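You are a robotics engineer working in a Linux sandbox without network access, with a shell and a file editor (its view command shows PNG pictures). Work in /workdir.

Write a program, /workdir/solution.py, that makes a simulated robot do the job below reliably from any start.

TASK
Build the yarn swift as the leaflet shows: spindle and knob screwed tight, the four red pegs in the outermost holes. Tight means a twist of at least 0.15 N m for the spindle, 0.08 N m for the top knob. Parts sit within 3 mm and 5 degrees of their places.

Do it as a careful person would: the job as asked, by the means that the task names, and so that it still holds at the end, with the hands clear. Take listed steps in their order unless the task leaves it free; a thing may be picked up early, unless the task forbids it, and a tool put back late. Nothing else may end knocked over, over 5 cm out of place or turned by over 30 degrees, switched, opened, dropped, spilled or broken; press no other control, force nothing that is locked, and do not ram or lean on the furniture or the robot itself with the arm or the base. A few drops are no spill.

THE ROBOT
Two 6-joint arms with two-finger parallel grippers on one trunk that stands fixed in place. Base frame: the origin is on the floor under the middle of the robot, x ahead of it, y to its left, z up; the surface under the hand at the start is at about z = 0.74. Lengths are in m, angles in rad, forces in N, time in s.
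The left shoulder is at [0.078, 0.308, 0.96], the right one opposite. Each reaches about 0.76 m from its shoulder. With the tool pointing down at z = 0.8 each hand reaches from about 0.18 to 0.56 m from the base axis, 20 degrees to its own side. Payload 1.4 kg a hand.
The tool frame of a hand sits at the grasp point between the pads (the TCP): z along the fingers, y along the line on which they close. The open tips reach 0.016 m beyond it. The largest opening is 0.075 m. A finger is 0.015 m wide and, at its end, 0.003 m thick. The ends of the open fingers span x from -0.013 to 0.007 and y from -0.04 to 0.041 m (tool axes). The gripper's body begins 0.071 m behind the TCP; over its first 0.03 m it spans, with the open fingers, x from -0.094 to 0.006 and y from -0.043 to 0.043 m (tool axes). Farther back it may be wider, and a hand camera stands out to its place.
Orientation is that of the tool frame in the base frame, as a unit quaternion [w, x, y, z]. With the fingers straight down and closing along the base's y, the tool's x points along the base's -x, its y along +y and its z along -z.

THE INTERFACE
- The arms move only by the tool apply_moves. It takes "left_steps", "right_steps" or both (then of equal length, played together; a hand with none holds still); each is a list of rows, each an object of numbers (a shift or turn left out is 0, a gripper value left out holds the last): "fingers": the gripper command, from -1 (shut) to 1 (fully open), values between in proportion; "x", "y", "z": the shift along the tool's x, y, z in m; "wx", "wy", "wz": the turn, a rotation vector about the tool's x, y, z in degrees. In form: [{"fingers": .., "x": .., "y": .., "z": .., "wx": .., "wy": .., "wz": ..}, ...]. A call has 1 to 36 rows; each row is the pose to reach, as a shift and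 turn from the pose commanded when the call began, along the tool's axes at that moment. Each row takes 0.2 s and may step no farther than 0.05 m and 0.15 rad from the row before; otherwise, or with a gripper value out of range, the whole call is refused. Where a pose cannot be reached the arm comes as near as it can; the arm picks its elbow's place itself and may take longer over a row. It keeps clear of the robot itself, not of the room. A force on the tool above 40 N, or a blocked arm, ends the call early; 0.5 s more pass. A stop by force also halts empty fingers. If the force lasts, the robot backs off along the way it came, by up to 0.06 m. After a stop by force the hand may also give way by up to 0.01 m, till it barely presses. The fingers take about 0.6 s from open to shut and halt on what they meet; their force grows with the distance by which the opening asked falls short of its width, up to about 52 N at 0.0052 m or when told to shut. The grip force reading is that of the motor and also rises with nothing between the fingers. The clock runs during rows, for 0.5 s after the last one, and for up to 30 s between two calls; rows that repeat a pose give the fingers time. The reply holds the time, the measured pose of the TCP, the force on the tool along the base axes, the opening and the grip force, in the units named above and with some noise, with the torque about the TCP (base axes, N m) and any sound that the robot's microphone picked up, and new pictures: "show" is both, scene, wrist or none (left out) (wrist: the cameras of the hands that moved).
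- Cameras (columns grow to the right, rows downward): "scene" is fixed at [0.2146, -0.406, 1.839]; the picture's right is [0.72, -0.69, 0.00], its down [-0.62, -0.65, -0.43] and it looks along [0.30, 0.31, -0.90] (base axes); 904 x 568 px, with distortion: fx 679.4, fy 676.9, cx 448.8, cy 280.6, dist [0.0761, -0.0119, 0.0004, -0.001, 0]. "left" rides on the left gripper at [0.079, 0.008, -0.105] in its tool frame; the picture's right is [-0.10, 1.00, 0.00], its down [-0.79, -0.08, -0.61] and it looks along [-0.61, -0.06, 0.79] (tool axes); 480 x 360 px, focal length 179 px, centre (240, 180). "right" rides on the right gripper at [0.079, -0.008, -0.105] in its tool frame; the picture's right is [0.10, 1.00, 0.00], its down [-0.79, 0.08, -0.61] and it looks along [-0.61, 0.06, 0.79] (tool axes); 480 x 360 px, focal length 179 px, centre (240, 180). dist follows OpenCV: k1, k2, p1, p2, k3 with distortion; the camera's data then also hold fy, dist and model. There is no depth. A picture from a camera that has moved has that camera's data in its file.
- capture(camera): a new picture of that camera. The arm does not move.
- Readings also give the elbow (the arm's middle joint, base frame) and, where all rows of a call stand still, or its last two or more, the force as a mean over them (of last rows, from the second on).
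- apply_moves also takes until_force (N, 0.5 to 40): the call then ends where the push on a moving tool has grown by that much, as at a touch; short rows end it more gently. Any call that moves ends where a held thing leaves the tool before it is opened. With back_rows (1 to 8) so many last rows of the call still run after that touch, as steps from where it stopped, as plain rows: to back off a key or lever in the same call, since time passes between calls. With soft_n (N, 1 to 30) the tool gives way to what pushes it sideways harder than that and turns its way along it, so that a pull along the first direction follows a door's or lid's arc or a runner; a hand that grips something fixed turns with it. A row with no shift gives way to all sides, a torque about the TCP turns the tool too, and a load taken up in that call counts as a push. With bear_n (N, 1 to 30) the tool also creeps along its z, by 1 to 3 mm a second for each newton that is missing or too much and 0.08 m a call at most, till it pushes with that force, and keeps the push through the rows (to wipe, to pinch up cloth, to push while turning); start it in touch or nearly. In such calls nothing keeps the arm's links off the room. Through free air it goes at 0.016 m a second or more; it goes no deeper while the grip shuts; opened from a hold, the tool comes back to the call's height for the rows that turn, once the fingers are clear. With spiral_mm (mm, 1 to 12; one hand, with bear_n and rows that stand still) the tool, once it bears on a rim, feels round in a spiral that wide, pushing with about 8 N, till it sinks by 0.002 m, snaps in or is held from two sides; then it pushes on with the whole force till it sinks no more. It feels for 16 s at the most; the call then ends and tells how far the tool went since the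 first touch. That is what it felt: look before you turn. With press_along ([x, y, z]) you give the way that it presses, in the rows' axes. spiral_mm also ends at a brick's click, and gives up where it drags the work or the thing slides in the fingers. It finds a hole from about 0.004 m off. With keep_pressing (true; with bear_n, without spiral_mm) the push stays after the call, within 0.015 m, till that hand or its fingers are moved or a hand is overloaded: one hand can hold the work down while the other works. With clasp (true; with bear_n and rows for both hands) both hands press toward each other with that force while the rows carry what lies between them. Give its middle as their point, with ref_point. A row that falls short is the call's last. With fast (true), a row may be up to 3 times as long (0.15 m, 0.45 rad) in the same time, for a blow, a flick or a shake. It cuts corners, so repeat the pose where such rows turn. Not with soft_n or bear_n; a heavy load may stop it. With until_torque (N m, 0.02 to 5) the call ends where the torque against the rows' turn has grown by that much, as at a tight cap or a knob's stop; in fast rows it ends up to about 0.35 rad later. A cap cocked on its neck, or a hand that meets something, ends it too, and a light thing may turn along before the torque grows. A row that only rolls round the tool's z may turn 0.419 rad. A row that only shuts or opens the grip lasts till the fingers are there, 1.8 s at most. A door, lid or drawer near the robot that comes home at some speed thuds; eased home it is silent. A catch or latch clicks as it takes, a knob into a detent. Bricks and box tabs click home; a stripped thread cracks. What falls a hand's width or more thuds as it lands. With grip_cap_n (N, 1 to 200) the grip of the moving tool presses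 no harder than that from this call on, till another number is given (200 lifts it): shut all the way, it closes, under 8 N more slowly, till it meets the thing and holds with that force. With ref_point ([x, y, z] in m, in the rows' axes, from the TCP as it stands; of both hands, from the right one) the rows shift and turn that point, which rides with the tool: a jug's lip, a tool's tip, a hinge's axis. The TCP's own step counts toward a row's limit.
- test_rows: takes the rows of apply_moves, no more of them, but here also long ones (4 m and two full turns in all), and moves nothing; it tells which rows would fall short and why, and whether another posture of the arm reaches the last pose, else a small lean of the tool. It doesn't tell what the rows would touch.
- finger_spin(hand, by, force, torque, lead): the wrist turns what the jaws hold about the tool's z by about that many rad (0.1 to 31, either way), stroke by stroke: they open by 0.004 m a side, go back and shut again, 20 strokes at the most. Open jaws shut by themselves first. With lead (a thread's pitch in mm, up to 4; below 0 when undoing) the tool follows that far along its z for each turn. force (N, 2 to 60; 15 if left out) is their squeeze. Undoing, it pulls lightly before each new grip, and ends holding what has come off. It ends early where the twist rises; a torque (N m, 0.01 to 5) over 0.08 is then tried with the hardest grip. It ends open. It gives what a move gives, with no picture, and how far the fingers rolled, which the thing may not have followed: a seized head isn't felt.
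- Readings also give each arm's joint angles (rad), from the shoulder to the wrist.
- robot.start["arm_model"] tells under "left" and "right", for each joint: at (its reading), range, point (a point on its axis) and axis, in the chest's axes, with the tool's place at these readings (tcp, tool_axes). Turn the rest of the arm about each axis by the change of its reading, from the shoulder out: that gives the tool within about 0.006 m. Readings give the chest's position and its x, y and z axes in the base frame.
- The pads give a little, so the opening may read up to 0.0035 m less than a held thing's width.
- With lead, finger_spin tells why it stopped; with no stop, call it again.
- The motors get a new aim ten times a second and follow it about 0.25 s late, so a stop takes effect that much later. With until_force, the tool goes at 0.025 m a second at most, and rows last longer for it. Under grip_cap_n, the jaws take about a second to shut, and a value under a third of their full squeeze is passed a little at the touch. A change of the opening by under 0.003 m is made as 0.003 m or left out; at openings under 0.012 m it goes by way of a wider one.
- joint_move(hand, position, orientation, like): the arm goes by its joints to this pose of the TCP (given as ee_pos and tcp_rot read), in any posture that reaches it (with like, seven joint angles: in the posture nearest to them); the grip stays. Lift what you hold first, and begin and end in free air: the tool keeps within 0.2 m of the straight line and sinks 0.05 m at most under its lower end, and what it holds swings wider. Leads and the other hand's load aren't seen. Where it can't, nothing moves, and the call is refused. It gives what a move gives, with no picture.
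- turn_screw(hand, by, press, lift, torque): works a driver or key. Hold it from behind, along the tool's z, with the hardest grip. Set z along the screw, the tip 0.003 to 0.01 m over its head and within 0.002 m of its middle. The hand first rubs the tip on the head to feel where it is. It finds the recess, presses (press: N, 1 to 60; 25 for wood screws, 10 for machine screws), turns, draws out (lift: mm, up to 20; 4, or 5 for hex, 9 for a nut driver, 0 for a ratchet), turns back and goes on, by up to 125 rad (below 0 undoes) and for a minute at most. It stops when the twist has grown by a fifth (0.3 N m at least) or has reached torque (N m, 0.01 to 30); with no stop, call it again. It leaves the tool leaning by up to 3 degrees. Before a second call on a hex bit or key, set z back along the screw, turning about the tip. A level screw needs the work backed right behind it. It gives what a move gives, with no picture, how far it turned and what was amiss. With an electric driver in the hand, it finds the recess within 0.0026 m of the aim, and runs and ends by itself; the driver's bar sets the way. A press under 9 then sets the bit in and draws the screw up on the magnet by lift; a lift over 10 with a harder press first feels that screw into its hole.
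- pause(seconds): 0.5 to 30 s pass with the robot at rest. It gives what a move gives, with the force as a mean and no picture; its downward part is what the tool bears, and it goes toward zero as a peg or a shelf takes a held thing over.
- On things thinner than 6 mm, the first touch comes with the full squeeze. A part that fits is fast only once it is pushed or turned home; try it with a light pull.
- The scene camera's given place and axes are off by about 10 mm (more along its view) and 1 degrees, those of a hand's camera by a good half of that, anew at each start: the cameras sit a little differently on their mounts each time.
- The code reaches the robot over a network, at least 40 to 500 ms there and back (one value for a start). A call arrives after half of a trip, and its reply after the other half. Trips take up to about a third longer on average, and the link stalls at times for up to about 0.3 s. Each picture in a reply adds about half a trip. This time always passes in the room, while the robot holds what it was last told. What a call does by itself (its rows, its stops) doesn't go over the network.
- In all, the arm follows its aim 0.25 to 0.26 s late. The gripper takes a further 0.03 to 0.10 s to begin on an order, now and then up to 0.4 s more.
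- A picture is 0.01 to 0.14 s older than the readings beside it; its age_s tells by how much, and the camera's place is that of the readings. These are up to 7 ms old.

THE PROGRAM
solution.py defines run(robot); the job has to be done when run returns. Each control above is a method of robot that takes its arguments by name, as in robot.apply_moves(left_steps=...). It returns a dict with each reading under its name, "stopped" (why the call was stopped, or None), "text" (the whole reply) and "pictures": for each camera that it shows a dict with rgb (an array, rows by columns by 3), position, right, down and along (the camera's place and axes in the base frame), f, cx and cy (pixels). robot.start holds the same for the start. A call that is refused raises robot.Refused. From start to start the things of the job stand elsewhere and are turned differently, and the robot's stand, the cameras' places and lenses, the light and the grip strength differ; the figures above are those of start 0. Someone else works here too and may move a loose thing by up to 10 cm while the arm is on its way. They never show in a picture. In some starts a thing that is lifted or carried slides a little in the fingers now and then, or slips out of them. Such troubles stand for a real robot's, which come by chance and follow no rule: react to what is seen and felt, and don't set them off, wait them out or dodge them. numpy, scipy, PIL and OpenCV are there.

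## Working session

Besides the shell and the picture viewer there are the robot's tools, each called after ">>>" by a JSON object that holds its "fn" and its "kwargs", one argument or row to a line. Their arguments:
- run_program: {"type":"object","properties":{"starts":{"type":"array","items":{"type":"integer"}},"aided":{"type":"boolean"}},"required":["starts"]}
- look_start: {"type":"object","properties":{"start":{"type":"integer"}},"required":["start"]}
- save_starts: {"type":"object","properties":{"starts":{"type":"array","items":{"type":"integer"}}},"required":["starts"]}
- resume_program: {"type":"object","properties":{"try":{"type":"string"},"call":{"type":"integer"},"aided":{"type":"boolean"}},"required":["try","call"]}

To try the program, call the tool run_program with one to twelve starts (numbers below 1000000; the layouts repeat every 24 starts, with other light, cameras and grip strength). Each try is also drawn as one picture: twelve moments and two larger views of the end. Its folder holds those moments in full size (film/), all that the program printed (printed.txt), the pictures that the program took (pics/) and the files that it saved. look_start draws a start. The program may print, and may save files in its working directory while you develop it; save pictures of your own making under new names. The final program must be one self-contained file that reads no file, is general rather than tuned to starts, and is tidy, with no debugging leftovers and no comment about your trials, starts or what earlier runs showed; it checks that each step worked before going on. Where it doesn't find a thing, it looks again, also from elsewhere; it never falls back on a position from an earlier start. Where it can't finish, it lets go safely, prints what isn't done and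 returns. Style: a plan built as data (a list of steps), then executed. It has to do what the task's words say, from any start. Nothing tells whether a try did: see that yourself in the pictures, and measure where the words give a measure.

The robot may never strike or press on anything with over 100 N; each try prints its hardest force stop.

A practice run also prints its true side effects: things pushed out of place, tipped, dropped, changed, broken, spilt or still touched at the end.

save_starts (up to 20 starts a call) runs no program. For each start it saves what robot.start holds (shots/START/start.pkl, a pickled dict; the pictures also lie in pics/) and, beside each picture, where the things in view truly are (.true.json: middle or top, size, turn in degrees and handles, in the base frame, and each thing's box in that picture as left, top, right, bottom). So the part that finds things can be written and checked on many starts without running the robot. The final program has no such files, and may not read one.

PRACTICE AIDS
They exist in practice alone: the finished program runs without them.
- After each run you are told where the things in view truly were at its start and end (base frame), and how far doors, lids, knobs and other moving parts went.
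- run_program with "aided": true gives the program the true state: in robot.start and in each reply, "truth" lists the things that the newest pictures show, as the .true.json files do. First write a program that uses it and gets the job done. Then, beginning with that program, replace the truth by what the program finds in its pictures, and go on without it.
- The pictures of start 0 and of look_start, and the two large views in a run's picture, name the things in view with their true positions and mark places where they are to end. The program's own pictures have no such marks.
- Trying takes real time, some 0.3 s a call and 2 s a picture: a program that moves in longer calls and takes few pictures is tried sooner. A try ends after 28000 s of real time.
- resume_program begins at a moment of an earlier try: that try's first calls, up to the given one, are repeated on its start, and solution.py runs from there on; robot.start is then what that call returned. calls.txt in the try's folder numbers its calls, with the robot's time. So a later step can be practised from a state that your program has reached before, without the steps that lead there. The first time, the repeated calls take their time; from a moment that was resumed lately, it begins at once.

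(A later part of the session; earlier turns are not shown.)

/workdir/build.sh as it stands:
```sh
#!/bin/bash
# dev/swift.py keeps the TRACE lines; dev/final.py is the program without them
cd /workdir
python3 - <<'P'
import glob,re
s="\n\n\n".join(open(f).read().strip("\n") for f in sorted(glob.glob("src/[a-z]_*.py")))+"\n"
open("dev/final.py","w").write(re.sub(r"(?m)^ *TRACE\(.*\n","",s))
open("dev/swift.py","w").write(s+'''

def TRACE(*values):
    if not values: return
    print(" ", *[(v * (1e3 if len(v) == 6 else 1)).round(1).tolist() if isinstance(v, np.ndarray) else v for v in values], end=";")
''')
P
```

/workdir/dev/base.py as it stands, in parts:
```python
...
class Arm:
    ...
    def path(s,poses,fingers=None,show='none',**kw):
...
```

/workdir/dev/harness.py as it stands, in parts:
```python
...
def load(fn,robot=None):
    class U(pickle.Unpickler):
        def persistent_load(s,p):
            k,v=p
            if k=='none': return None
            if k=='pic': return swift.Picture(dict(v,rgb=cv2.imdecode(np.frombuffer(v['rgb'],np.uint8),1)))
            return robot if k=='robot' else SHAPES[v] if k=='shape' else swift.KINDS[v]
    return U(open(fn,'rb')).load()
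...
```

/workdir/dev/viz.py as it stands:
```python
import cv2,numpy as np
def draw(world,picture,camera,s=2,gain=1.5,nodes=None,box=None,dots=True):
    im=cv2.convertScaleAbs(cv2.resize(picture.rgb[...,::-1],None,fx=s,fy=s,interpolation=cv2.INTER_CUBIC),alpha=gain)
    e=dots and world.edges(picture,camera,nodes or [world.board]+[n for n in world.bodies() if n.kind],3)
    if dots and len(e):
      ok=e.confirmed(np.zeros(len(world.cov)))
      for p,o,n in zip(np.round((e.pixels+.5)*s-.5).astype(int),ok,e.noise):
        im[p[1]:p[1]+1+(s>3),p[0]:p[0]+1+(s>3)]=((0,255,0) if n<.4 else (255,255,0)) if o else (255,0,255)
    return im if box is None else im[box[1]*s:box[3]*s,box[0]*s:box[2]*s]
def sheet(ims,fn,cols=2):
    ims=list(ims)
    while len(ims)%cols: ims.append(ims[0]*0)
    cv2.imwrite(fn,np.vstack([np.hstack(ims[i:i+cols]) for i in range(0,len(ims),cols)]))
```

```bash
cd /workdir; ls; ls shots | tr '\n' ' '; python3 - <<'E'
import json,glob
f=sorted(glob.glob('shots/5/pics/*scene.true.json'))
print(f)
d=json.load(open(f[0]))
for t in (d if isinstance(d,list) else d.get('things',d)):
    print(t)
E
sed -n '/^PLAN/,/^]/p' src/h_steps.py
```

```text
build.sh
dev
pics
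runs
shots
solution.py
src
start0
tmp
0 1 10 101 109 11 110 12 125 13 14 149 15 16 17 173 18 19 197 2 20 200 201 202 203 204 205 206 207 21 22 221 23 245 269 293 3 317 4 5 6 7 8 9 ['shots/5/pics/000_scene.true.json']
{'name': 'studded foot', 'centre': [0.537, 0.06, 0.763], 'size': [0.24, 0.04, 0.031], 'yaw': -91.0, 'tilt': 0, 'foot_top_z': [0.748, 0.779], 'box': [369, 233, 439, 330]}
{'name': 'cross foot', 'centre': [0.519, -0.275, 0.758], 'size': [0.24, 0.04, 0.02], 'yaw': -1.0, 'tilt': 0, 'foot_top_z': [0.748, 0.768], 'box': [414, 377, 552, 466]}
{'name': 'wooden collar', 'centre': [0.473, -0.052, 0.768], 'size': [0.044, 0.044, 0.04], 'yaw': -4.0, 'tilt': 0, 'foot_top_z': [0.748, 0.788], 'box': [386, 313, 411, 346]}
{'name': 'bearing ring', 'centre': [0.51, -0.366, 0.744], 'size': [0.034, 0.034, 0.008], 'yaw': -124.0, 'tilt': 0, 'foot_top_z': [0.74, 0.748], 'box': [499, 462, 521, 485]}
{'name': 'lower arm', 'centre': [0.33, 0.065, 0.757], 'size': [0.42, 0.028, 0.018], 'yaw': -91.0, 'tilt': 0, 'foot_top_z': [0.748, 0.766], 'box': [268, 260, 353, 417]}
{'name': 'upper arm', 'centre': [0.39, 0.064, 0.757], 'size': [0.42, 0.028, 0.018], 'yaw': -91.0, 'tilt': 0, 'foot_top_z': [0.748, 0.766], 'box': [340, 313, 386, 401]}
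{'name': 'brass washer', 'centre': [0.35, -0.206, 0.758], 'size': [0.027, 0.027, 0.003], 'yaw': -91.0, 'tilt': 0, 'foot_top_z': [0.757, 0.76], 'box': [365, 425, 383, 441]}
{'name': 'skein peg', 'centre': [0.62, 0.383, 0.796], 'size': [0.014, 0.014, 0.096], 'yaw': -91.0, 'tilt': 0, 'foot_top_z': [0.748, 0.844], 'box': [364, 140, 374, 171]}
{'name': 'skein peg', 'centre': [0.551, 0.385, 0.796], 'size': [0.014, 0.014, 0.096], 'yaw': -91.0, 'tilt': 0, 'foot_top_z': [0.748, 0.844], 'box': [334, 148, 345, 176]}
{'name': 'skein peg', 'centre': [0.619, 0.328, 0.796], 'size': [0.014, 0.014, 0.096], 'yaw': -91.0, 'tilt': 0, 'foot_top_z': [0.748, 0.844], 'box': [375, 154, 384, 186]}
{'name': 'skein peg', 'centre': [0.549, 0.33, 0.796], 'size': [0.014, 0.014, 0.096], 'yaw': -91.0, 'tilt': 0, 'foot_top_z': [0.748, 0.844], 'box': [344, 163, 353, 178]}
{'name': 'spindle', 'centre': [0.617, 0.248, 0.788], 'size': [0.02, 0.02, 0.08], 'yaw': -91.0, 'tilt': 0, 'foot_top_z': [0.748, 0.828], 'box': [391, 183, 401, 210]}
{'name': 'top knob', 'centre': [0.496, -0.194, 0.757], 'size': [0.03, 0.03, 0.019], 'yaw': -91.0, 'tilt': 0, 'foot_top_z': [0.748, 0.767], 'box': [439, 379, 457, 398]}
{'name': 'tea towel', 'centre': [0.452, 0.551, 0.76], 'corners': [[0.531, 0.658, 0.742], [0.341, 0.586, 0.744], [0.398, 0.449, 0.752], [0.558, 0.523, 0.767]], 'top_z': 0.797, 'own_corners': [[0.495, 0.538, 0.741], [0.531, 0.658, 0.742], [0.454, 0.638, 0.742], [0.337, 0.494, 0.741]], 'lies_open': 0.24, 'box': [226, 123, 324, 188]}
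{'name': 'work board', 'centre': [0.482, 0.061, 0.752], 'size': [0.74, 0.36, 0.025], 'yaw': -91.0, 'tilt': 0, 'foot_top_z': [0.74, 0.765], 'box': [260, 157, 563, 511]}
PLAN = [
    step("find the parts", Workshop.survey),
    step("lay the cross foot into the studded foot", Workshop.fit,
         part="cross foot", base="studded foot", seat=flat(yaw=np.pi / 2), hover=0.025),
    step("set the spindle on the stud", Workshop.fit,
         part="spindle", base="studded foot", seat=flat(z=0.02), hover=0.015, near=10.5 * MM, tip=11 * MM),
    step("screw the spindle tight", Workshop.screw, part="spindle", grip=Grip(20, 4, 11), torque=0.23, press=20),
    step("put the collar on", Workshop.fit, part="collar", base="studded foot", seat=flat(z=0.02), hover=0.084),
    step("put the bearing ring on", Workshop.fit, part="ring", base="studded foot", seat=flat(z=0.06), hover=0.044),
    step("put the lower arm on", Workshop.mount, part="lower arm", base="studded foot", height=0.068, hover=0.036),
    step("lay the upper arm into the lower one", Workshop.fit,
         part="upper arm", base="lower arm", seat=flat(yaw=np.pi / 2), hover=0.036),
    step("slide the swift to where its arms can swing", Workshop.slide, leftmost=0.035),
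    step("put the washer on", Workshop.fit,
         part="washer", base="studded foot", seat=flat(z=0.086), hover=0.018, near=6 * MM),
    step("see that the washer lies flat", Workshop.jiggle, part="washer"),
    step("set the knob on the spindle", Workshop.crown,
         part="knob", base="studded foot", seat=flat(z=0.09), hover=0.014, near=8.5 * MM, tip=10 * MM),
    step("screw the knob tight", Workshop.screw, part="knob", grip=Grip(30, 2.5, 8), torque=0.14, press=10),
    step("slide the swift to where all its holes are in reach", Workshop.slide, leftmost=0.12),
    *[step(f"put {name} into an outermost hole", Workshop.peg, part=name) for name in PEGS],
    step("turn the arms in line with the feet", Workshop.align),
    *[step(f"see that {name} stands upright", Workshop.straighten, part=name) for name in PEGS],
]
```

```bash
cd /workdir; sed -n 1,400p src/d_hands.py
```

```text
# ---------------------------------------------------------------------------------------------
# Hands
# ---------------------------------------------------------------------------------------------

WIDEST = 0.075
FRICTION = np.array([4, 11, 7, 5, 5, 5]) * 1e-3     # how far each joint trails its command
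STIFFNESS = np.array([80, 80, 80, 10, 10, 10])      # N m for each radian by which it trails
ROW = ("x", "y", "z", "wx", "wy", "wz")


def eased(count):
    """Shares of a way that begins and ends slowly."""
    shares = np.arange(1, count + 1) / count
    return shares * shares * (3 - 2 * shares)


def raised(pose, height):
    return flat(z=height) @ pose


def line(start, end, shares):
    turn = twist(inv(start) @ end)[3:]
    return np.array([frame(start[:3, 3] + share * (end - start)[:3, 3],
                           start[:3, :3] @ cv2.Rodrigues(share * turn)[0]) for share in shares])


class Hand:
    """An arm with its gripper and camera. Poses are true ones, as far as the world estimate knows."""

    def __init__(self, robot, world, side):
        self.robot, self.world, self.side = robot, world, side
        sign = SIDES[side]
        along = unit(np.array([-0.6084, -0.06 * sign, 0.7913]))
        down = unit(np.cross(along, [-0.0977 * sign, 0.9952, 0]))
        mount = frame((0.0795, 0.0075 * sign, -0.105), np.c_[np.cross(down, along), down, along])
        self.stand = world.add(Node("stand", world.trunk, flat(0.011, 0, -0.004)), spread(10, 5, 4, 0.4, 0.4, 0.1))
        self.tool = world.add(Tool(side, self.stand, self.reading(robot.start)), np.r_[Tool.OFFSETS, Tool.WOBBLE])
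        self.camera = world.add(Node("camera", self.tool, mount, CAMERA), spread(6, 6, 6, 0.35, 0.35, 0.35))
        self.fingers = {sign: world.add(Node("finger", self.tool, np.eye(4), FINGERS[sign])) for sign in FINGERS}
        self.aim = self.command = self.tool.angles
        self.friction, self.trim = FRICTION, np.zeros(6)
        self.held = self.source = None     # the part in the fingers, and the tool's pose where it was taken
        self.read(robot.start)

    @property
    def pose(self):
        return self.tool.world()

    def reading(self, reply):
        w, *xyz = reply[f"{self.side}_tcp_rot"]
        return backward(self.side, frame(reply[f"{self.side}_ee_pos"], Rotation.from_quat([*xyz, w]).as_matrix()))

    def read(self, reply):
        self.world.move(self.tool, self.reading(reply))
        self.opening = reply[f"{self.side}_gripper_width"]
        self.wrench = np.r_[reply[f"{self.side}_force"], reply[f"{self.side}_wrist_torque"]]
        self.snapshot = reply["pictures"].get(self.side)
        for sign, node in self.fingers.items():
            node.pose = flat(y=sign * self.opening / 2)

    def angles(self, poses):
        """The joint readings at which the tool truly has these poses."""
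        return backward(self.side, inv(self.stand.world()) @ poses) - self.tool.offsets()

    def pose_at(self, angles):
        return self.stand.world() @ forward(self.side, angles + self.tool.offsets())[0]

    def cloud(self, opening):
        """Points on the hand in the tool's axes, with the fingers this far apart."""
        fingers = [shape.cloud + (0, sign * opening / 2, 0) for sign, shape in FINGERS.items()]
        return np.vstack([*fingers, PALM.cloud, apply(self.camera.pose, CAMERA.cloud)])

    def reaches(self, poses, opening, spare):
        """Which poses leave the joints so much to spare and keep the hand off the robot's trunk."""
        angles = self.angles(poses)
        fine, cloud = slack(angles) > spare, self.cloud(opening)
        for index in np.argwhere(fine & (apply(inv(self.stand.world()), poses[..., :3, 3])[..., 0] < 0.34)):
            x, y, z = apply(forward(self.side, angles[tuple(index)])[0], cloud).T
            in_stand, in_shoulder = (x < 0.17) & (z < 0.87), (np.hypot(x - 0.06, abs(y) - 0.3) < 0.09) & (z < 1.03)
            fine[tuple(index)] = not (in_stand | in_shoulder).any()
        return fine

    def bias(self, point, force, torque=(0, 0, 0)):
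        """How far the joints must be told beyond where they are to exert a wrench at a point."""
        screws = adjoint(self.stand.world()) @ self.tool.screws
        return np.r_[force, np.cross(point, force) + torque] @ screws / STIFFNESS

    def send(self, commands, opening=None, **options):
        """Plays joint commands as rows, with as many rows between them as the step limits ask for."""
        path, turn = [self.command], 0.28 if options.get("fast") else 0.14
        for command in commands:
            step = twist(inv(forward(self.side, path[-1])[0]) @ forward(self.side, command)[0])
            count = 1 + int(max(np.linalg.norm(step[:3]) / 0.045, np.linalg.norm(step[3:]) / turn))
            path += list(np.linspace(path[-1], command, count + 1)[1:])
        path = np.clip(path[1:], LOWEST - [0, 0, 0.08, 0, 0, 0], HIGHEST - 0.003)
        grip = {} if opening is None else {"fingers": float(np.clip(2 * opening / WIDEST - 1, -1, 1))}
        for chunk in np.array_split(path, 1 + (len(path) - 1) // 36):
            origin = inv(forward(self.side, self.command)[0])
            steps = [twist(origin @ forward(self.side, angles)[0]) / np.repeat([1, DEG], 3) for angles in chunk]
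            rows = [dict(zip(ROW, step.tolist()), **grip) for step in steps]
            reply = self.robot.apply_moves(**{f"{self.side}_steps": rows}, **options)
            self.command = chunk[-1]
            self.read(reply)
            if reply["stopped"] or "out of reach" in reply["text"]:
                self.anchor()
                if self.held and "left the tool" in reply["text"]:
                    part, self.held = self.held, None
                    raise Lost(part)
                raise Trouble(f"the {self.side} arm was stopped: {reply['stopped'] or 'out of reach'}")

    def anchor(self):
        """Sets the command to where the arm is, after a stop has left it unknown."""
        self.aim = self.command = np.clip(self.tool.angles, LOWEST + 0.01, HIGHEST - 0.01)
        pose = forward(self.side, self.command)[0]
        orientation = np.roll(Rotation.from_matrix(pose[:3, :3]).as_quat(), 1).tolist()
        with suppress(self.robot.Refused):
            self.read(self.robot.joint_move(hand=self.side, position=pose[:3, 3].tolist(), orientation=orientation))

    def follow(self, path, bias=None, **options):
        """Goes through joint angles, leading each joint by its friction in the way that it has to go.

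        A bias presses on something. Without one the way is free, and what is left over improves the lead.
        """
        if slack(path[-1]) < -0.01:
            raise Trouble(f"the {self.side} arm does not reach far enough")
        at, commands = self.tool.angles, []
        load = self.bias(self.held.world()[:3, 3], self.held.kind.weight * UP) if self.held else 0
        for angles in path:
            way = np.tanh((angles - at) / 0.001)
            commands.append(angles + self.friction * way + self.trim + load + (0 if bias is None else bias))
            at = angles - np.clip(angles - at, -0.001, 0.001)
        self.aim = path[-1]
        self.send(commands + commands[-1:], **options)
        if bias is None:
            miss = np.clip(self.aim - self.tool.angles, -0.01, 0.01)
            self.trim = np.clip(self.trim + 0.5 * miss, -0.02, 0.02)
            self.friction = np.clip(self.friction + 0.3 * miss * way, FRICTION / 2, FRICTION * 2)

    def glide(self, pose, speed=0.1, **options):
        """Goes straight to a pose."""
        way = twist(inv(self.pose) @ pose)
        count = 2 + int(max(np.linalg.norm(way[:3]) / speed, np.linalg.norm(way[3:]) / (5 * speed)) / 0.2)
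        self.follow(self.angles(line(self.pose, pose, eased(count))), **options)

    def land(self, pose, before=(), **options):
        """Comes down on a pose from just above it, where the joints' friction is best known."""
        path = [raised(way, 8 * MM) for way in before]
        path += [raised(pose, height * MM) for height in (6, 8, 8, 6, 3.5, 1.2, 0)]
        self.follow(self.angles(np.array(path)), **options)

    def relax(self):
        """Stops pressing on what the hand touches."""
        self.follow([self.tool.angles], 0)

    def grip(self, opening, **options):
        self.send([self.command] * 2, opening, **options)

    def picture(self):
        data, self.snapshot = self.snapshot, None
        return Picture(data or self.robot.capture(camera=self.side)["pictures"][self.side])
```

```bash
cd /workdir; cat dev/wrapper.py; echo ------; cat dev/case.py; echo -----; grep -n joint_move -B12 -A4 runs/076_start504/calls.txt; ./build.sh; cmp dev/final.py solution.py && echo same
```

```text
import sys; sys.path.insert(0,'/workdir/dev')
from harness import *
def run(robot): drive(robot,verbose=True,attempts=4)
------
import sys; sys.path.insert(0,'/workdir/dev')
from harness import *
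def run(robot):
    run=open('/workdir/tmp/case').read().split()
    drive(robot,run=run[0],n=int(run[1]),verbose=True,stop=int(run[2]))
-----
151-151 346.0 s apply_moves
152-152 349.4 s apply_moves
153-153 350.7 s apply_moves
154-154 351.7 s apply_moves
155-155 352.7 s apply_moves
156-156 353.7 s apply_moves
157-157 354.8 s apply_moves
158-158 355.8 s apply_moves
159-159 356.9 s apply_moves
160-160 357.9 s apply_moves
161-161 359.1 s apply_moves
162-162 360.0 s apply_moves
163:163 360.8 s joint_move
164-164 362.0 s apply_moves
165-165 363.3 s apply_moves
166-166 365.3 s apply_moves
167-167 370.8 s apply_moves
same
```

```bash
cd /workdir; cp dev/wrapper.py solution.py; sed -n 1,80p dev/harness.py
```

```text
import pickle,time,sys,os,cv2
import numpy as np
import swift
from viz import draw
np.set_printoptions(precision=2,suppress=True,linewidth=200)
class Logged:
    """robot wrapper that records each call"""
    def __init__(s,robot,n0=0):
        s.robot=robot;s.start=robot.start;s.Refused=robot.Refused;s.log=[];s.n=n0;s.last=robot.start;s.things=[]
        s.note(robot.start)
    def note(s,r):
        if r.get('truth'): s.things=r['truth']
    def __getattr__(s,name):
        if name.startswith('__'): raise AttributeError(name)
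        f=getattr(s.robot,name)
        def call(**kw):
            r=f(**kw);s.n+=1;s.log.append((s.n,name,kw,{k:v for k,v in r.items() if k!='pictures'}));s.note(r)
            if name!='capture':
                s.last=r
                ex=[l for l in r['text'].split('\n') if l and not (':' in l and l.split(':')[0] in r)]
                if ex or r['stopped']: print(f'   [{s.n}]',(r['stopped'] or '').split(': ',1)[-1].replace('; the commanded pose is now the measured one',''),*ex)
            return r
        return call
    def save(s): pickle.dump(s.log,open('log.pkl','wb'))
SHAPES={**{k:v.shape for k,v in swift.KINDS.items()},**{k:v[1] for k,v in swift.HOLDERS.items()},'board':swift.BOARD,'table':swift.TABLE_TOP,'palm':swift.PALM,'cam':swift.CAMERA,'f1':swift.FINGERS[1],'f-1':swift.FINGERS[-1]}
class P(pickle.Pickler):
    def persistent_id(s,o):
        if isinstance(o,Logged): return ('robot','')
        if isinstance(o,type) and o.__name__=='Refused': return ('none','')
        if isinstance(o,swift.Sighting): return ('none','')
        if isinstance(o,swift.Shape): return ('shape',next(k for k,v in SHAPES.items() if v is o))
        if isinstance(o,swift.Kind): return ('kind',next(k for k,v in swift.KINDS.items() if v is o))
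        if isinstance(o,swift.Picture): return ('pic',dict(rgb=cv2.imencode('.png',o.rgb.astype(np.uint8))[1].tobytes(),f=o.focal,cx=o.centre[0]+.5,cy=o.centre[1]+.5))
def dump(o,fn):
    with open(fn,'wb') as f: P(f).dump(o)
def load(fn,robot=None):
    class U(pickle.Unpickler):
        def persistent_load(s,p):
            k,v=p
            if k=='none': return None
            if k=='pic': return swift.Picture(dict(v,rgb=cv2.imdecode(np.frombuffer(v['rgb'],np.uint8),1)))
            return robot if k=='robot' else SHAPES[v] if k=='shape' else swift.KINDS[v]
    return U(open(fn,'rb')).load()
def snap(b,extra=None):
    r=b.hands[0].robot;os.makedirs('snap',exist_ok=True);dump((b,extra),f'snap/{r.n}.pkl');return r.n
def resume(robot,run,n):
    r=Logged(robot,n);b,extra=load(f'/workdir/runs/{run}/snap/{n}.pkl',r);return r,b,extra
def miss(W,k):
    T=ROBOT[0].__dict__.get('seen',{});S=swift
    L=T.get('skein peg' if k.name.startswith('peg') else NAMES.get(k.name,k.name))
    if 'work board' not in T or not L: return ''
    t=T['work board'][0];B=S.flat(*t['centre'][:2],.748,(t['yaw']+90)*S.DEG);c=S.apply(k.world(),(k.shape.cloud.min(0)+k.shape.cloud.max(0))/2)
    e,t=min(((c-S.apply(S.inv(B),t['centre']),t['tilt']) for t in L),key=lambda v:np.linalg.norm(v[0]))
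    return f' err{(e*1e3).round().astype(int).tolist()}t{t}/{np.arccos(min(1,k.world()[2,2]))/S.DEG:.0f}'
def watch(verbose=False):
    """save the state before each observation, for offline replay"""
    orig=swift.World.observe;os.makedirs('obs',exist_ok=True)
    def observe(W,pic,cam,focus=()):
        n=ROBOT[0].n;dump((W,pic,cam,focus),f'obs/{n:04d}.pkl')
        before=cam.parent.world();seen=orig(W,pic,cam,focus)
        if verbose: print(f'   look[{n}] {seen.share:.2f}',*[f'{k.name} {W.of(seen,k).count} {W.of(seen,k).share:.2f}'+(miss(W,k) if isinstance(k.parent,swift.Tool) else '') for k in focus if k.kind])
        return seen
    swift.World.observe=observe
ROBOT=[None];swift.Node.steady=False;swift.Node.play=None
NAMES={'collar':'wooden collar','ring':'bearing ring','washer':'brass washer','knob':'top knob'}
def errors(b,names=None):
    """estimate minus truth, board frame, mm"""
    import swift as S
    r=b.hands[0].robot;T=getattr(r,'seen',{})
    if 'work board' not in T: return ''
    t=T['work board'][0];B=S.flat(*t['centre'][:2],.748,(t['yaw']+90)*S.DEG);out=[]
    for k,p in b.parts.items():
        if not p.known or names and k not in names: continue
        c=(p.shape.cloud.min(0)+p.shape.cloud.max(0))/2;c=S.apply(p.world(),c)
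        L=T.get('skein peg' if k.startswith('peg') else NAMES.get(k,k))
        if L:
            e=min((c-S.apply(S.inv(B),t['centre']) for t in L),key=np.linalg.norm)*1e3;out.append(f'{k[:5]} {e.round().astype(int).tolist()}')
    return ' '.join(out)
def _note(s,r):
    if r.get('truth'):
```

>>> {"fn": "run_program", "kwargs": {
  "starts": [504],
  "aided": true
}}

```text
start 504: the program ran to its end; ended at 1196 s after 518 calls; force stops 0; side effects: none; picture: runs/077_start504/film.png
truly, at the start (base frame, m): studded foot middle [0.495, -0.001, 0.763], turned -89.0 degrees; cross foot middle [0.493, -0.336, 0.758], turned 1.0 degrees; wooden collar middle [0.575, -0.199, 0.768], turned -89.0 degrees; bearing ring middle [0.549, -0.259, 0.752], turned 30.0 degrees; lower arm middle [0.288, -0.006, 0.757], turned -89.0 degrees; upper arm middle [0.348, -0.005, 0.757], turned -89.0 degrees; brass washer middle [0.322, -0.276, 0.758], turned -89.0 degrees; skein peg middle [0.562, 0.326, 0.796], turned -89.0 degrees; skein peg middle [0.492, 0.324, 0.796], turned -89.0 degrees; skein peg middle [0.563, 0.271, 0.796], turned -89.0 degrees; skein peg middle [0.493, 0.269, 0.796], turned -89.0 degrees; spindle middle [0.565, 0.191, 0.788], turned -89.0 degrees; top knob middle [0.466, -0.257, 0.757], turned -89.0 degrees; tea towel middle [0.402, 0.501, 0.76], its own corners [[0.445, 0.488, 0.741], [0.481, 0.608, 0.742], [0.404, 0.588, 0.742], [0.287, 0.444, 0.741]], 24% lying open; work board middle [0.44, -0.003, 0.752], turned -89.0 degrees
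truly, at the end (base frame, m): studded foot middle [0.403, 0.116, 0.764], turned -93.0 degrees; cross foot middle [0.404, 0.115, 0.758], turned -3.0 degrees; wooden collar middle [0.403, 0.116, 0.788], turned -74.0 degrees; lower arm middle [0.403, 0.116, 0.825], turned -92.0 degrees; upper arm middle [0.403, 0.116, 0.825], turned -4.0 degrees; brass washer middle [0.403, 0.116, 0.836], turned -52.0 degrees; skein peg middle [0.41, 0.307, 0.868], turned -93.0 degrees; skein peg middle [0.214, 0.129, 0.868], turned -143.0 degrees; skein peg middle [0.593, 0.104, 0.868], turned -113.0 degrees; skein peg middle [0.397, -0.074, 0.868], turned -143.0 degrees; top knob middle [0.403, 0.116, 0.848], turned -58.0 degrees; tea towel middle [0.402, 0.501, 0.76], its own corners [[0.445, 0.488, 0.741], [0.481, 0.608, 0.742], [0.404, 0.588, 0.742], [0.287, 0.444, 0.741]], 24% lying open
DONE
0@10/39s 1@26/85s 2@48/140s 3@165/345s 4@199/483s 5@216/530s 6@233/579s 7@254/627s 8@262/642s 9@277/668s 10@289/759s 11@308/810s 12@407/1320s 13@415/1345s 14@431/1386s 15@453/1453s 16@474/1523s 17@491/1568s 18@508/1619s 19@510/1625s 20@512/1632s 21@513/1635s 22@514/1637s
```

```bash
cd /workdir; cp dev/final.py solution.py; grep -n "" runs/077_start504/trace.txt | sed -n '/screw the spindle/,/put the collar/p' | cut -c1-400 | head -70; sed -n 40,200p runs/076_start504/calls.txt | awk '{printf "%s:%s%s ", $1,$2,($4=="apply_moves"?"":"("$4")")}'; echo; ls runs/076_start504/pics | grep png | sed -n 1,80p | tr '\n' ' '
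```

```text
39:== 3 screw the spindle tight @48 t=140
40:   look[49] 0.93 spindle 173 0.86
41:   look[50] 0.87 spindle 193 0.61
42:   look[51] 0.87 spindle 218 0.71
43:  154:0.04;   look[57] 0.88 studded foot 528 0.86 spindle 211 0.74
44:  308:0.03;   look[63] 0.87 studded foot 534 0.84 spindle 213 0.70
45:  462:0.04;   look[72] 0.89 studded foot 527 0.87 spindle 209 0.73
46:  616:0.06;   look[78] 0.90 studded foot 530 0.88 spindle 209 0.75
47:  770:0.04;   look[84] 0.87 studded foot 534 0.85 spindle 212 0.71
48:  924:0.06;   look[91] 0.87 studded foot 534 0.84 spindle 218 0.72
49:  1078:0.04;   look[97] 0.87 studded foot 537 0.85 spindle 221 0.73
50:  1232:0.06;   look[104] 0.88 studded foot 535 0.86 spindle 210 0.71
51:  1386:0.08;   look[113] 0.86 studded foot 539 0.84 spindle 219 0.69
52:  1540:0.04;   look[119] 0.86 studded foot 541 0.84 spindle 221 0.72
53:  1694:0.06;   look[125] 0.86 studded foot 542 0.83 spindle 217 0.70
54:  1848:0.08;   look[131] 0.87 studded foot 540 0.85 spindle 218 0.69
55:  2002:0.00;   look[137] 0.86 studded foot 536 0.84 spindle 218 0.69
56:  2093:0.07;  2100:0.07;  2107:0.08;  2114:0.06;  2121:0.08;  2128:0.08;  2135:0.10;  2142:0.07;  2149:0.08;  2156:0.11;   look[152] 0.89 studded foot 512 0.87 spindle 188 0.72
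57:  2163:0.12;  2170:0.14;  2177:0.24;  2184:0.36;  2191:0.41;   look[162] 0.83 studded foot 511 0.79 spindle 213 0.53
58:   look[165] 0.89 studded foot 400 0.86 spindle 194 0.74
59:  left [-0.1, -0.2, 3.1, -10.8, -13.9, -0.0] 194 0.74;
60:   truth [([495, 0, 808], -143.0, 0)] foot [([495, 0, 764], -89.0, 0)] studd [1, -2, -1] spind [1, -2, 0]
61:
62:== 4 put the collar on @165 t=345
40:105.7 41:107.4 42:109.0 43:109.1(capture) 44:110.6 45:111.8 46:113.3 47:115.1 48:116.8 49:116.9(capture) 50:119.5 51:122.0 52:127.0 53:127.1(capture) 54:129.8 55:129.9(capture) 56:131.2 57:132.4 58:134.6 59:136.7 60:138.8 61:141.4 62:145.1 63:146.3 64:151.5 65:152.6 66:153.8 67:154.1(capture) 68:158.8 69:161.0 70:162.3 71:167.5 72:168.5 73:169.8 74:169.9(capture) 75:174.6 76:176.9 77:178.1 78:183.3 79:184.3 80:185.6 81:185.7(capture) 82:190.4 83:191.7 84:196.9 85:197.9 86:199.2 87:199.4(capture) 88:204.1 89:205.3 90:210.5 91:211.6 92:212.8 93:212.9(capture) 94:217.6 95:218.8 96:224.2 97:225.2 98:226.4 99:226.5(capture) 100:231.3 101:232.5 102:237.8 103:238.8 104:240.0 105:240.1(capture) 106:244.9 107:247.2 108:248.4 109:253.6 110:254.7 111:255.9 112:256.0(capture) 113:261.0 114:263.2 115:265.4 116:267.7 117:268.9 118:274.1 119:275.2 120:276.4 121:276.5(capture) 122:281.3 123:283.5 124:284.7 125:289.9 126:291.0 127:292.2 128:292.3(capture) 129:297.1 130:298.3 131:303.5 132:304.5 133:305.7 134:305.9(capture) 135:310.6 136:312.9 137:314.1 138:319.3 139:320.3 140:321.6 141:321.8(capture) 142:326.7 143:328.9 144:330.2 145:335.4 146:336.4 147:337.7 148:337.8(capture) 149:342.5 150:344.8 151:346.0 152:349.4 153:350.7 154:351.7 155:352.7 156:353.7 157:354.8 158:355.8 159:356.9 160:357.9 161:359.1 162:360.0 163:360.8(joint_move) 164:362.0 165:363.3 166:365.3 167:370.8 168:372.8 169:375.8 170:379.5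 171:380.7 172:382.0 173:383.0 174:384.0 175:385.1 176:386.1 177:387.2 178:388.2 179:389.3 180:390.3 181:391.3 182:392.4 183:393.8 184:395.0 185:395.1(capture) 186:396.4 187:397.5 188:400.1 189:405.8 190:410.3 191:412.3 192:414.2 193:416.1 194:417.8 195:421.4 196:423.3 197:425.2 198:426.8 199:428.5 200:430.1 
000_left.png 000_right.png 000_scene.png 002_right.png 004_right.png 005_right.png 007_right.png 011_left.png 012_left.png 013_left.png 015_left.png 018_right.png 019_right.png 020_right.png 023_right.png 024_right.png 026_right.png 030_right.png 036_right.png 040_right.png 043_left.png 044_left.png 046_left.png 052_left.png 054_left.png 059_left.png 061_left.png 063_left.png 066_left.png 072_left.png 074_left.png 077_left.png 079_left.png 080_left.png 081_left.png 089_left.png 097_left.png 106_left.png 113_left.png 120_left.png 127_left.png 134_left.png 142_left.png 152_left.png 160_left.png 167_left.png 175_left.png 183_left.png 203_left.png 204_left.png 205_left.png 222_left.png 226_left.png 228_right.png 229_right.png 230_right.png 232_right.png 234_right.png 235_right.png 241_right.png 246_right.png 251_right.png 254_right.png 255_right.png 256_right.png 257_right.png 259_right.png 261_right.png 262_right.png 270_right.png 273_right.png 276_left.png 277_left.png 278_left.png 280_left.png 281_left.png 282_left.png 286_left.png 290_left.png 292_right.png 
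```

```bash
cd /workdir; sed -n '/^ATTEMPTS/,$p' src/h_steps.py | sed -n '/^def /,$p'; grep -n "def recover" -A45 src/*.py | cut -d- -f3- | head -90; grep -n "def slack" -A6 src/*.py; grep -n "LOWEST\b.*=\|HIGHEST.*=" src/a_geometry.py src/c_vision.py src/b_shapes.py; grep -n "^LEANS\|^STROKE_STEP\|^THREAD\|^PITCH" src/*.py
```

```text
def carry_out(shop, text, action, arguments):
    """Does one step, again and again if need be; tells whether it is done."""
    trouble = None
    for attempt in range(ATTEMPTS):
        try:
            if trouble:
                shop.recover(trouble, afresh=attempt % 2 == 0)
            action(shop, **arguments)
            return True
        except shop.mishaps as error:
            trouble = error
            print(f"{text}: {trouble}")
    return False


def run(robot):
    shop = Workshop(robot)
    remaining = list(PLAN)
    while remaining and carry_out(shop, *remaining[0]):
        remaining.pop(0)
    shop.leave()
    print("Not done: " + "; ".join(text for text, _, _ in remaining) if remaining else "The yarn swift is built.")
src/g_skills.py:326:    def recover(self, trouble, afresh):
        """Gets the hands clear after some trouble, and finds again what has been lost.

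        A held part is kept, unless it is to be taken afresh, is not seen or is in the way of a search.
        """
        lost = trouble.part if isinstance(trouble, Lost) else None
        if lost and lost not in [hand.held for hand in self.hands]:
            self.lose(lost)
        for hand in self.hands:
            self.clear(hand)
        for hand in self.hands:
            if hand.held and self.missing():
                self.search(hand)
            if hand.held and (afresh or hand.held is lost or self.missing()):
                self.set_down(hand)
        if self.missing():
            self.find(self.missing()[0].world()[:2, 3])
src/a_geometry.py:162:def slack(angles):
src/a_geometry.py-163-    """How far the joint nearest to its limit is from it. A nearly straight elbow soon runs out of way."""
src/a_geometry.py-164-    return np.minimum((angles - LOWEST) * [1, 1, 0.2, 1, 1, 1], HIGHEST - angles).min(-1)
src/a_geometry.py-165-
src/a_geometry.py-166-
src/a_geometry.py:117:LOWEST = np.array([-2.5, -1.53, 0.5, -1.53, -1.5, -2.05])
src/a_geometry.py:118:HIGHEST = np.array([2.5, 2.05, 3.05, 1.535, 1.5, 2.05])
src/e_planning.py:6:LEANS = np.arange(0, 41, 5) * DEG
src/e_planning.py:8:STROKE_STEP = 7 * DEG
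src/h_steps.py:7:PITCH, THREAD = 1 * MM, 6 * MM
```

```bash
cd /workdir; sed -n '/== 3 screw/,/== 4 put/p' runs/075_start162773/trace.txt | cut -c1-500; python3 - <<'E'
import pickle,sys,numpy as np
sys.path.insert(0,'dev')
import swift as S
np.set_printoptions(precision=2,suppress=True,linewidth=200)
for run,a,b in (('077_start504',138,163),):
    L=pickle.load(open(f'runs/{run}/log.pkl','rb'))
    for n,name,kw,r in L:
        if a<=n<=b and name!='capture':
            q=np.array(r['left_joint angles']) if 'left_joint angles' in r else None
            print(n,name,r['left_force'],r['left_wrist_torque'],q,r['left_gripper_width'])
print(S.LOWEST,S.HIGHEST)
E
```

```text
== 3 screw the spindle tight @55 t=136
   look[56] 0.84 spindle 181 0.59
   look[57] 0.88 spindle 199 0.71
   look[58] 0.86 spindle 205 0.67
  154:0.10;   look[67] 0.79 studded foot 508 0.75 spindle 208 0.65
  308:0.04;   look[75] 0.79 studded foot 517 0.75 spindle 212 0.59
  462:0.04;   look[81] 0.79 studded foot 507 0.75 spindle 203 0.63
  616:0.07;   look[87] 0.79 studded foot 514 0.75 spindle 208 0.63
  770:0.06;   look[93] 0.79 studded foot 517 0.76 spindle 216 0.67
  924:0.05;   look[99] 0.81 studded foot 522 0.78 spindle 221 0.66
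  1078:0.07;   look[106] 0.79 studded foot 518 0.74 spindle 211 0.59
  1232:0.04;   look[113] 0.80 studded foot 516 0.77 spindle 212 0.61
  1386:0.03;   look[119] 0.78 studded foot 521 0.74 spindle 210 0.59
  1540:0.04;   look[125] 0.77 studded foot 520 0.73 spindle 207 0.58
  1694:0.08;   look[132] 0.79 studded foot 516 0.74 spindle 209 0.58
  1848:0.06;   look[139] 0.83 studded foot 494 0.81 spindle 189 0.67
  2002:0.07;   look[145] 0.82 studded foot 506 0.79 spindle 208 0.64
  2093:0.07;  2100:0.11;  2107:0.07;  2114:0.11;  2121:0.09;  2128:0.08;  2135:0.11;  2142:0.09;  2149:0.10;!! 3 @157 the left arm does not reach far enough in screw>follow [([533, 60, 808], -106.0, 0)]

== 3 screw the spindle tight @157 t=426
   look[161] 0.75 spindle 168 0.71
   look[162] 0.74 spindle 200 0.73
   look[163] 0.62 spindle 216 0.52
  2163:0.07;  2170:0.11;  2177:0.10;  2184:0.11;  2191:0.12;  2198:0.19;  2205:0.24;  2212:0.27;  2219:0.38;  2226:0.30;  2233:0.26;  2240:0.49;   look[182] 0.66 studded foot 476 0.77 spindle 189 0.56
   look[185] 0.77 studded foot 411 0.86 spindle 185 0.75
  left [-0.2, -0.1, 3.5, -32.7, -40.2, 0.2] 185 0.75;
   truth [([533, 60, 808], -167.0, 0)] foot [([533, 60, 764], -110.0, 0)] studd [-1, 0, -1] spind [-1, 0, 0]

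== 4 put the collar on @185 t=484
138 apply_moves [1.3, -0.6, -0.1] [0.01, 0.08, -0.04] [0.64 1.17 0.   0.75 1.12 1.85 1.35] 0.034
139 apply_moves [-4.2, 4.4, 0.7] [-0.03, 0.0, 0.0] [0.64 1.17 0.   0.75 1.12 1.85 1.35] 0.0191
140 apply_moves [-4.3, 3.6, 3.8] [0.01, -0.12, 0.07] [ 0.59  0.99  0.    1.11  0.68  1.44 -0.25] 0.0191
141 apply_moves [0.1, -0.5, 15.5] [0.15, 0.04, 0.07] [ 0.58  1.    0.    1.11  0.69  1.4  -0.37] 0.0191
142 apply_moves [-2.1, 1.8, 14.3] [0.02, -0.09, 0.08] [ 0.58  1.01  0.    1.09  0.72  1.35 -0.5 ] 0.0191
143 apply_moves [-2.8, 1.8, 19.1] [0.01, -0.22, 0.06] [ 0.58  1.03  0.    1.04  0.77  1.32 -0.61] 0.0191
144 apply_moves [-2.1, 1.1, 14.8] [-0.03, -0.08, 0.08] [ 0.57  1.04  0.    1.02  0.81  1.29 -0.74] 0.0191
145 apply_moves [-0.4, 0.2, 18.4] [0.12, -0.01, 0.08] [ 0.57  1.06  0.    0.98  0.86  1.26 -0.87] 0.0191
146 apply_moves [-3.6, 0.7, 18.5] [0.06, -0.17, 0.1] [ 0.57  1.09  0.    0.93  0.92  1.23 -0.99] 0.0191
147 apply_moves [-3.2, 0.8, 18.6] [0.02, -0.17, 0.07] [ 0.56  1.12  0.    0.87  0.99  1.21 -1.12] 0.0191
148 apply_moves [-2.1, 1.5, 19.8] [0.16, -0.12, 0.08] [ 0.56  1.15  0.    0.81  1.06  1.2  -1.25] 0.0191
149 apply_moves [-4.7, 2.2, 17.3] [0.04, -0.23, 0.11] [ 0.56  1.19  0.    0.72  1.14  1.19 -1.38] 0.0191
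150 apply_moves [5.8, -3.2, 0.0] [-0.02, -0.26, 0.1] [ 0.56  1.19  0.    0.71  1.15  1.19 -1.38] 0.0191
151 apply_moves [3.9, -2.5, 1.6] [0.0, -0.01, 0.01] [ 0.56  1.19  0.    0.72  1.15  1.19 -1.38] 0.034
153 apply_moves [-2.7, 2.3, 1.9] [-0.03, -0.04, -0.04] [0.63 1.18 0.   0.75 1.12 1.86 1.35] 0.034
154 apply_moves [-6.1, 3.6, 0.2] [-0.15, -0.07, -0.04] [0.63 1.18 0.   0.74 1.12 1.86 1.36] 0.0189
155 apply_moves [-0.9, 0.9, 16.3] [0.18, 0.02, 0.12] [0.63 1.15 0.   0.82 1.04 1.84 1.23] 0.0189
156 apply_moves [0.6, -2.4, 15.8] [0.06, -0.23, 0.14] [0.63 1.12 0.   0.87 0.98 1.83 1.11] 0.0189
157 apply_moves [0.0, 0.0, 15.8] [0.08, -0.25, 0.24] [0.63 1.09 0.   0.94 0.91 1.81 0.99] 0.0189
158 apply_moves [-3.6, 1.3, 15.7] [0.18, -0.18, 0.36] [0.62 1.06 0.   1.   0.84 1.78 0.87] 0.0189
159 apply_moves [-1.4, 0.5, 16.0] [0.13, -0.03, 0.41] [0.62 1.04 0.   1.03 0.79 1.76 0.75] 0.0191
160 apply_moves [-5.3, 3.9, -0.9] [-0.07, -0.17, 0.02] [0.62 1.04 0.   1.   0.82 1.76 0.75] 0.0191
161 apply_moves [-1.4, -0.2, 0.5] [0.01, -0.02, 0.01] [0.62 1.04 0.   1.   0.81 1.76 0.75] 0.034
163 apply_moves [-3.2, 1.2, -0.8] [0.0, -0.03, 0.06] [ 0.59  0.97  0.    1.13  0.65  1.52 -0.02] 0.034
[-2.5  -1.53  0.5  -1.53 -1.5  -2.05] [2.5  2.05 3.05 1.53 1.5  2.05]
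```

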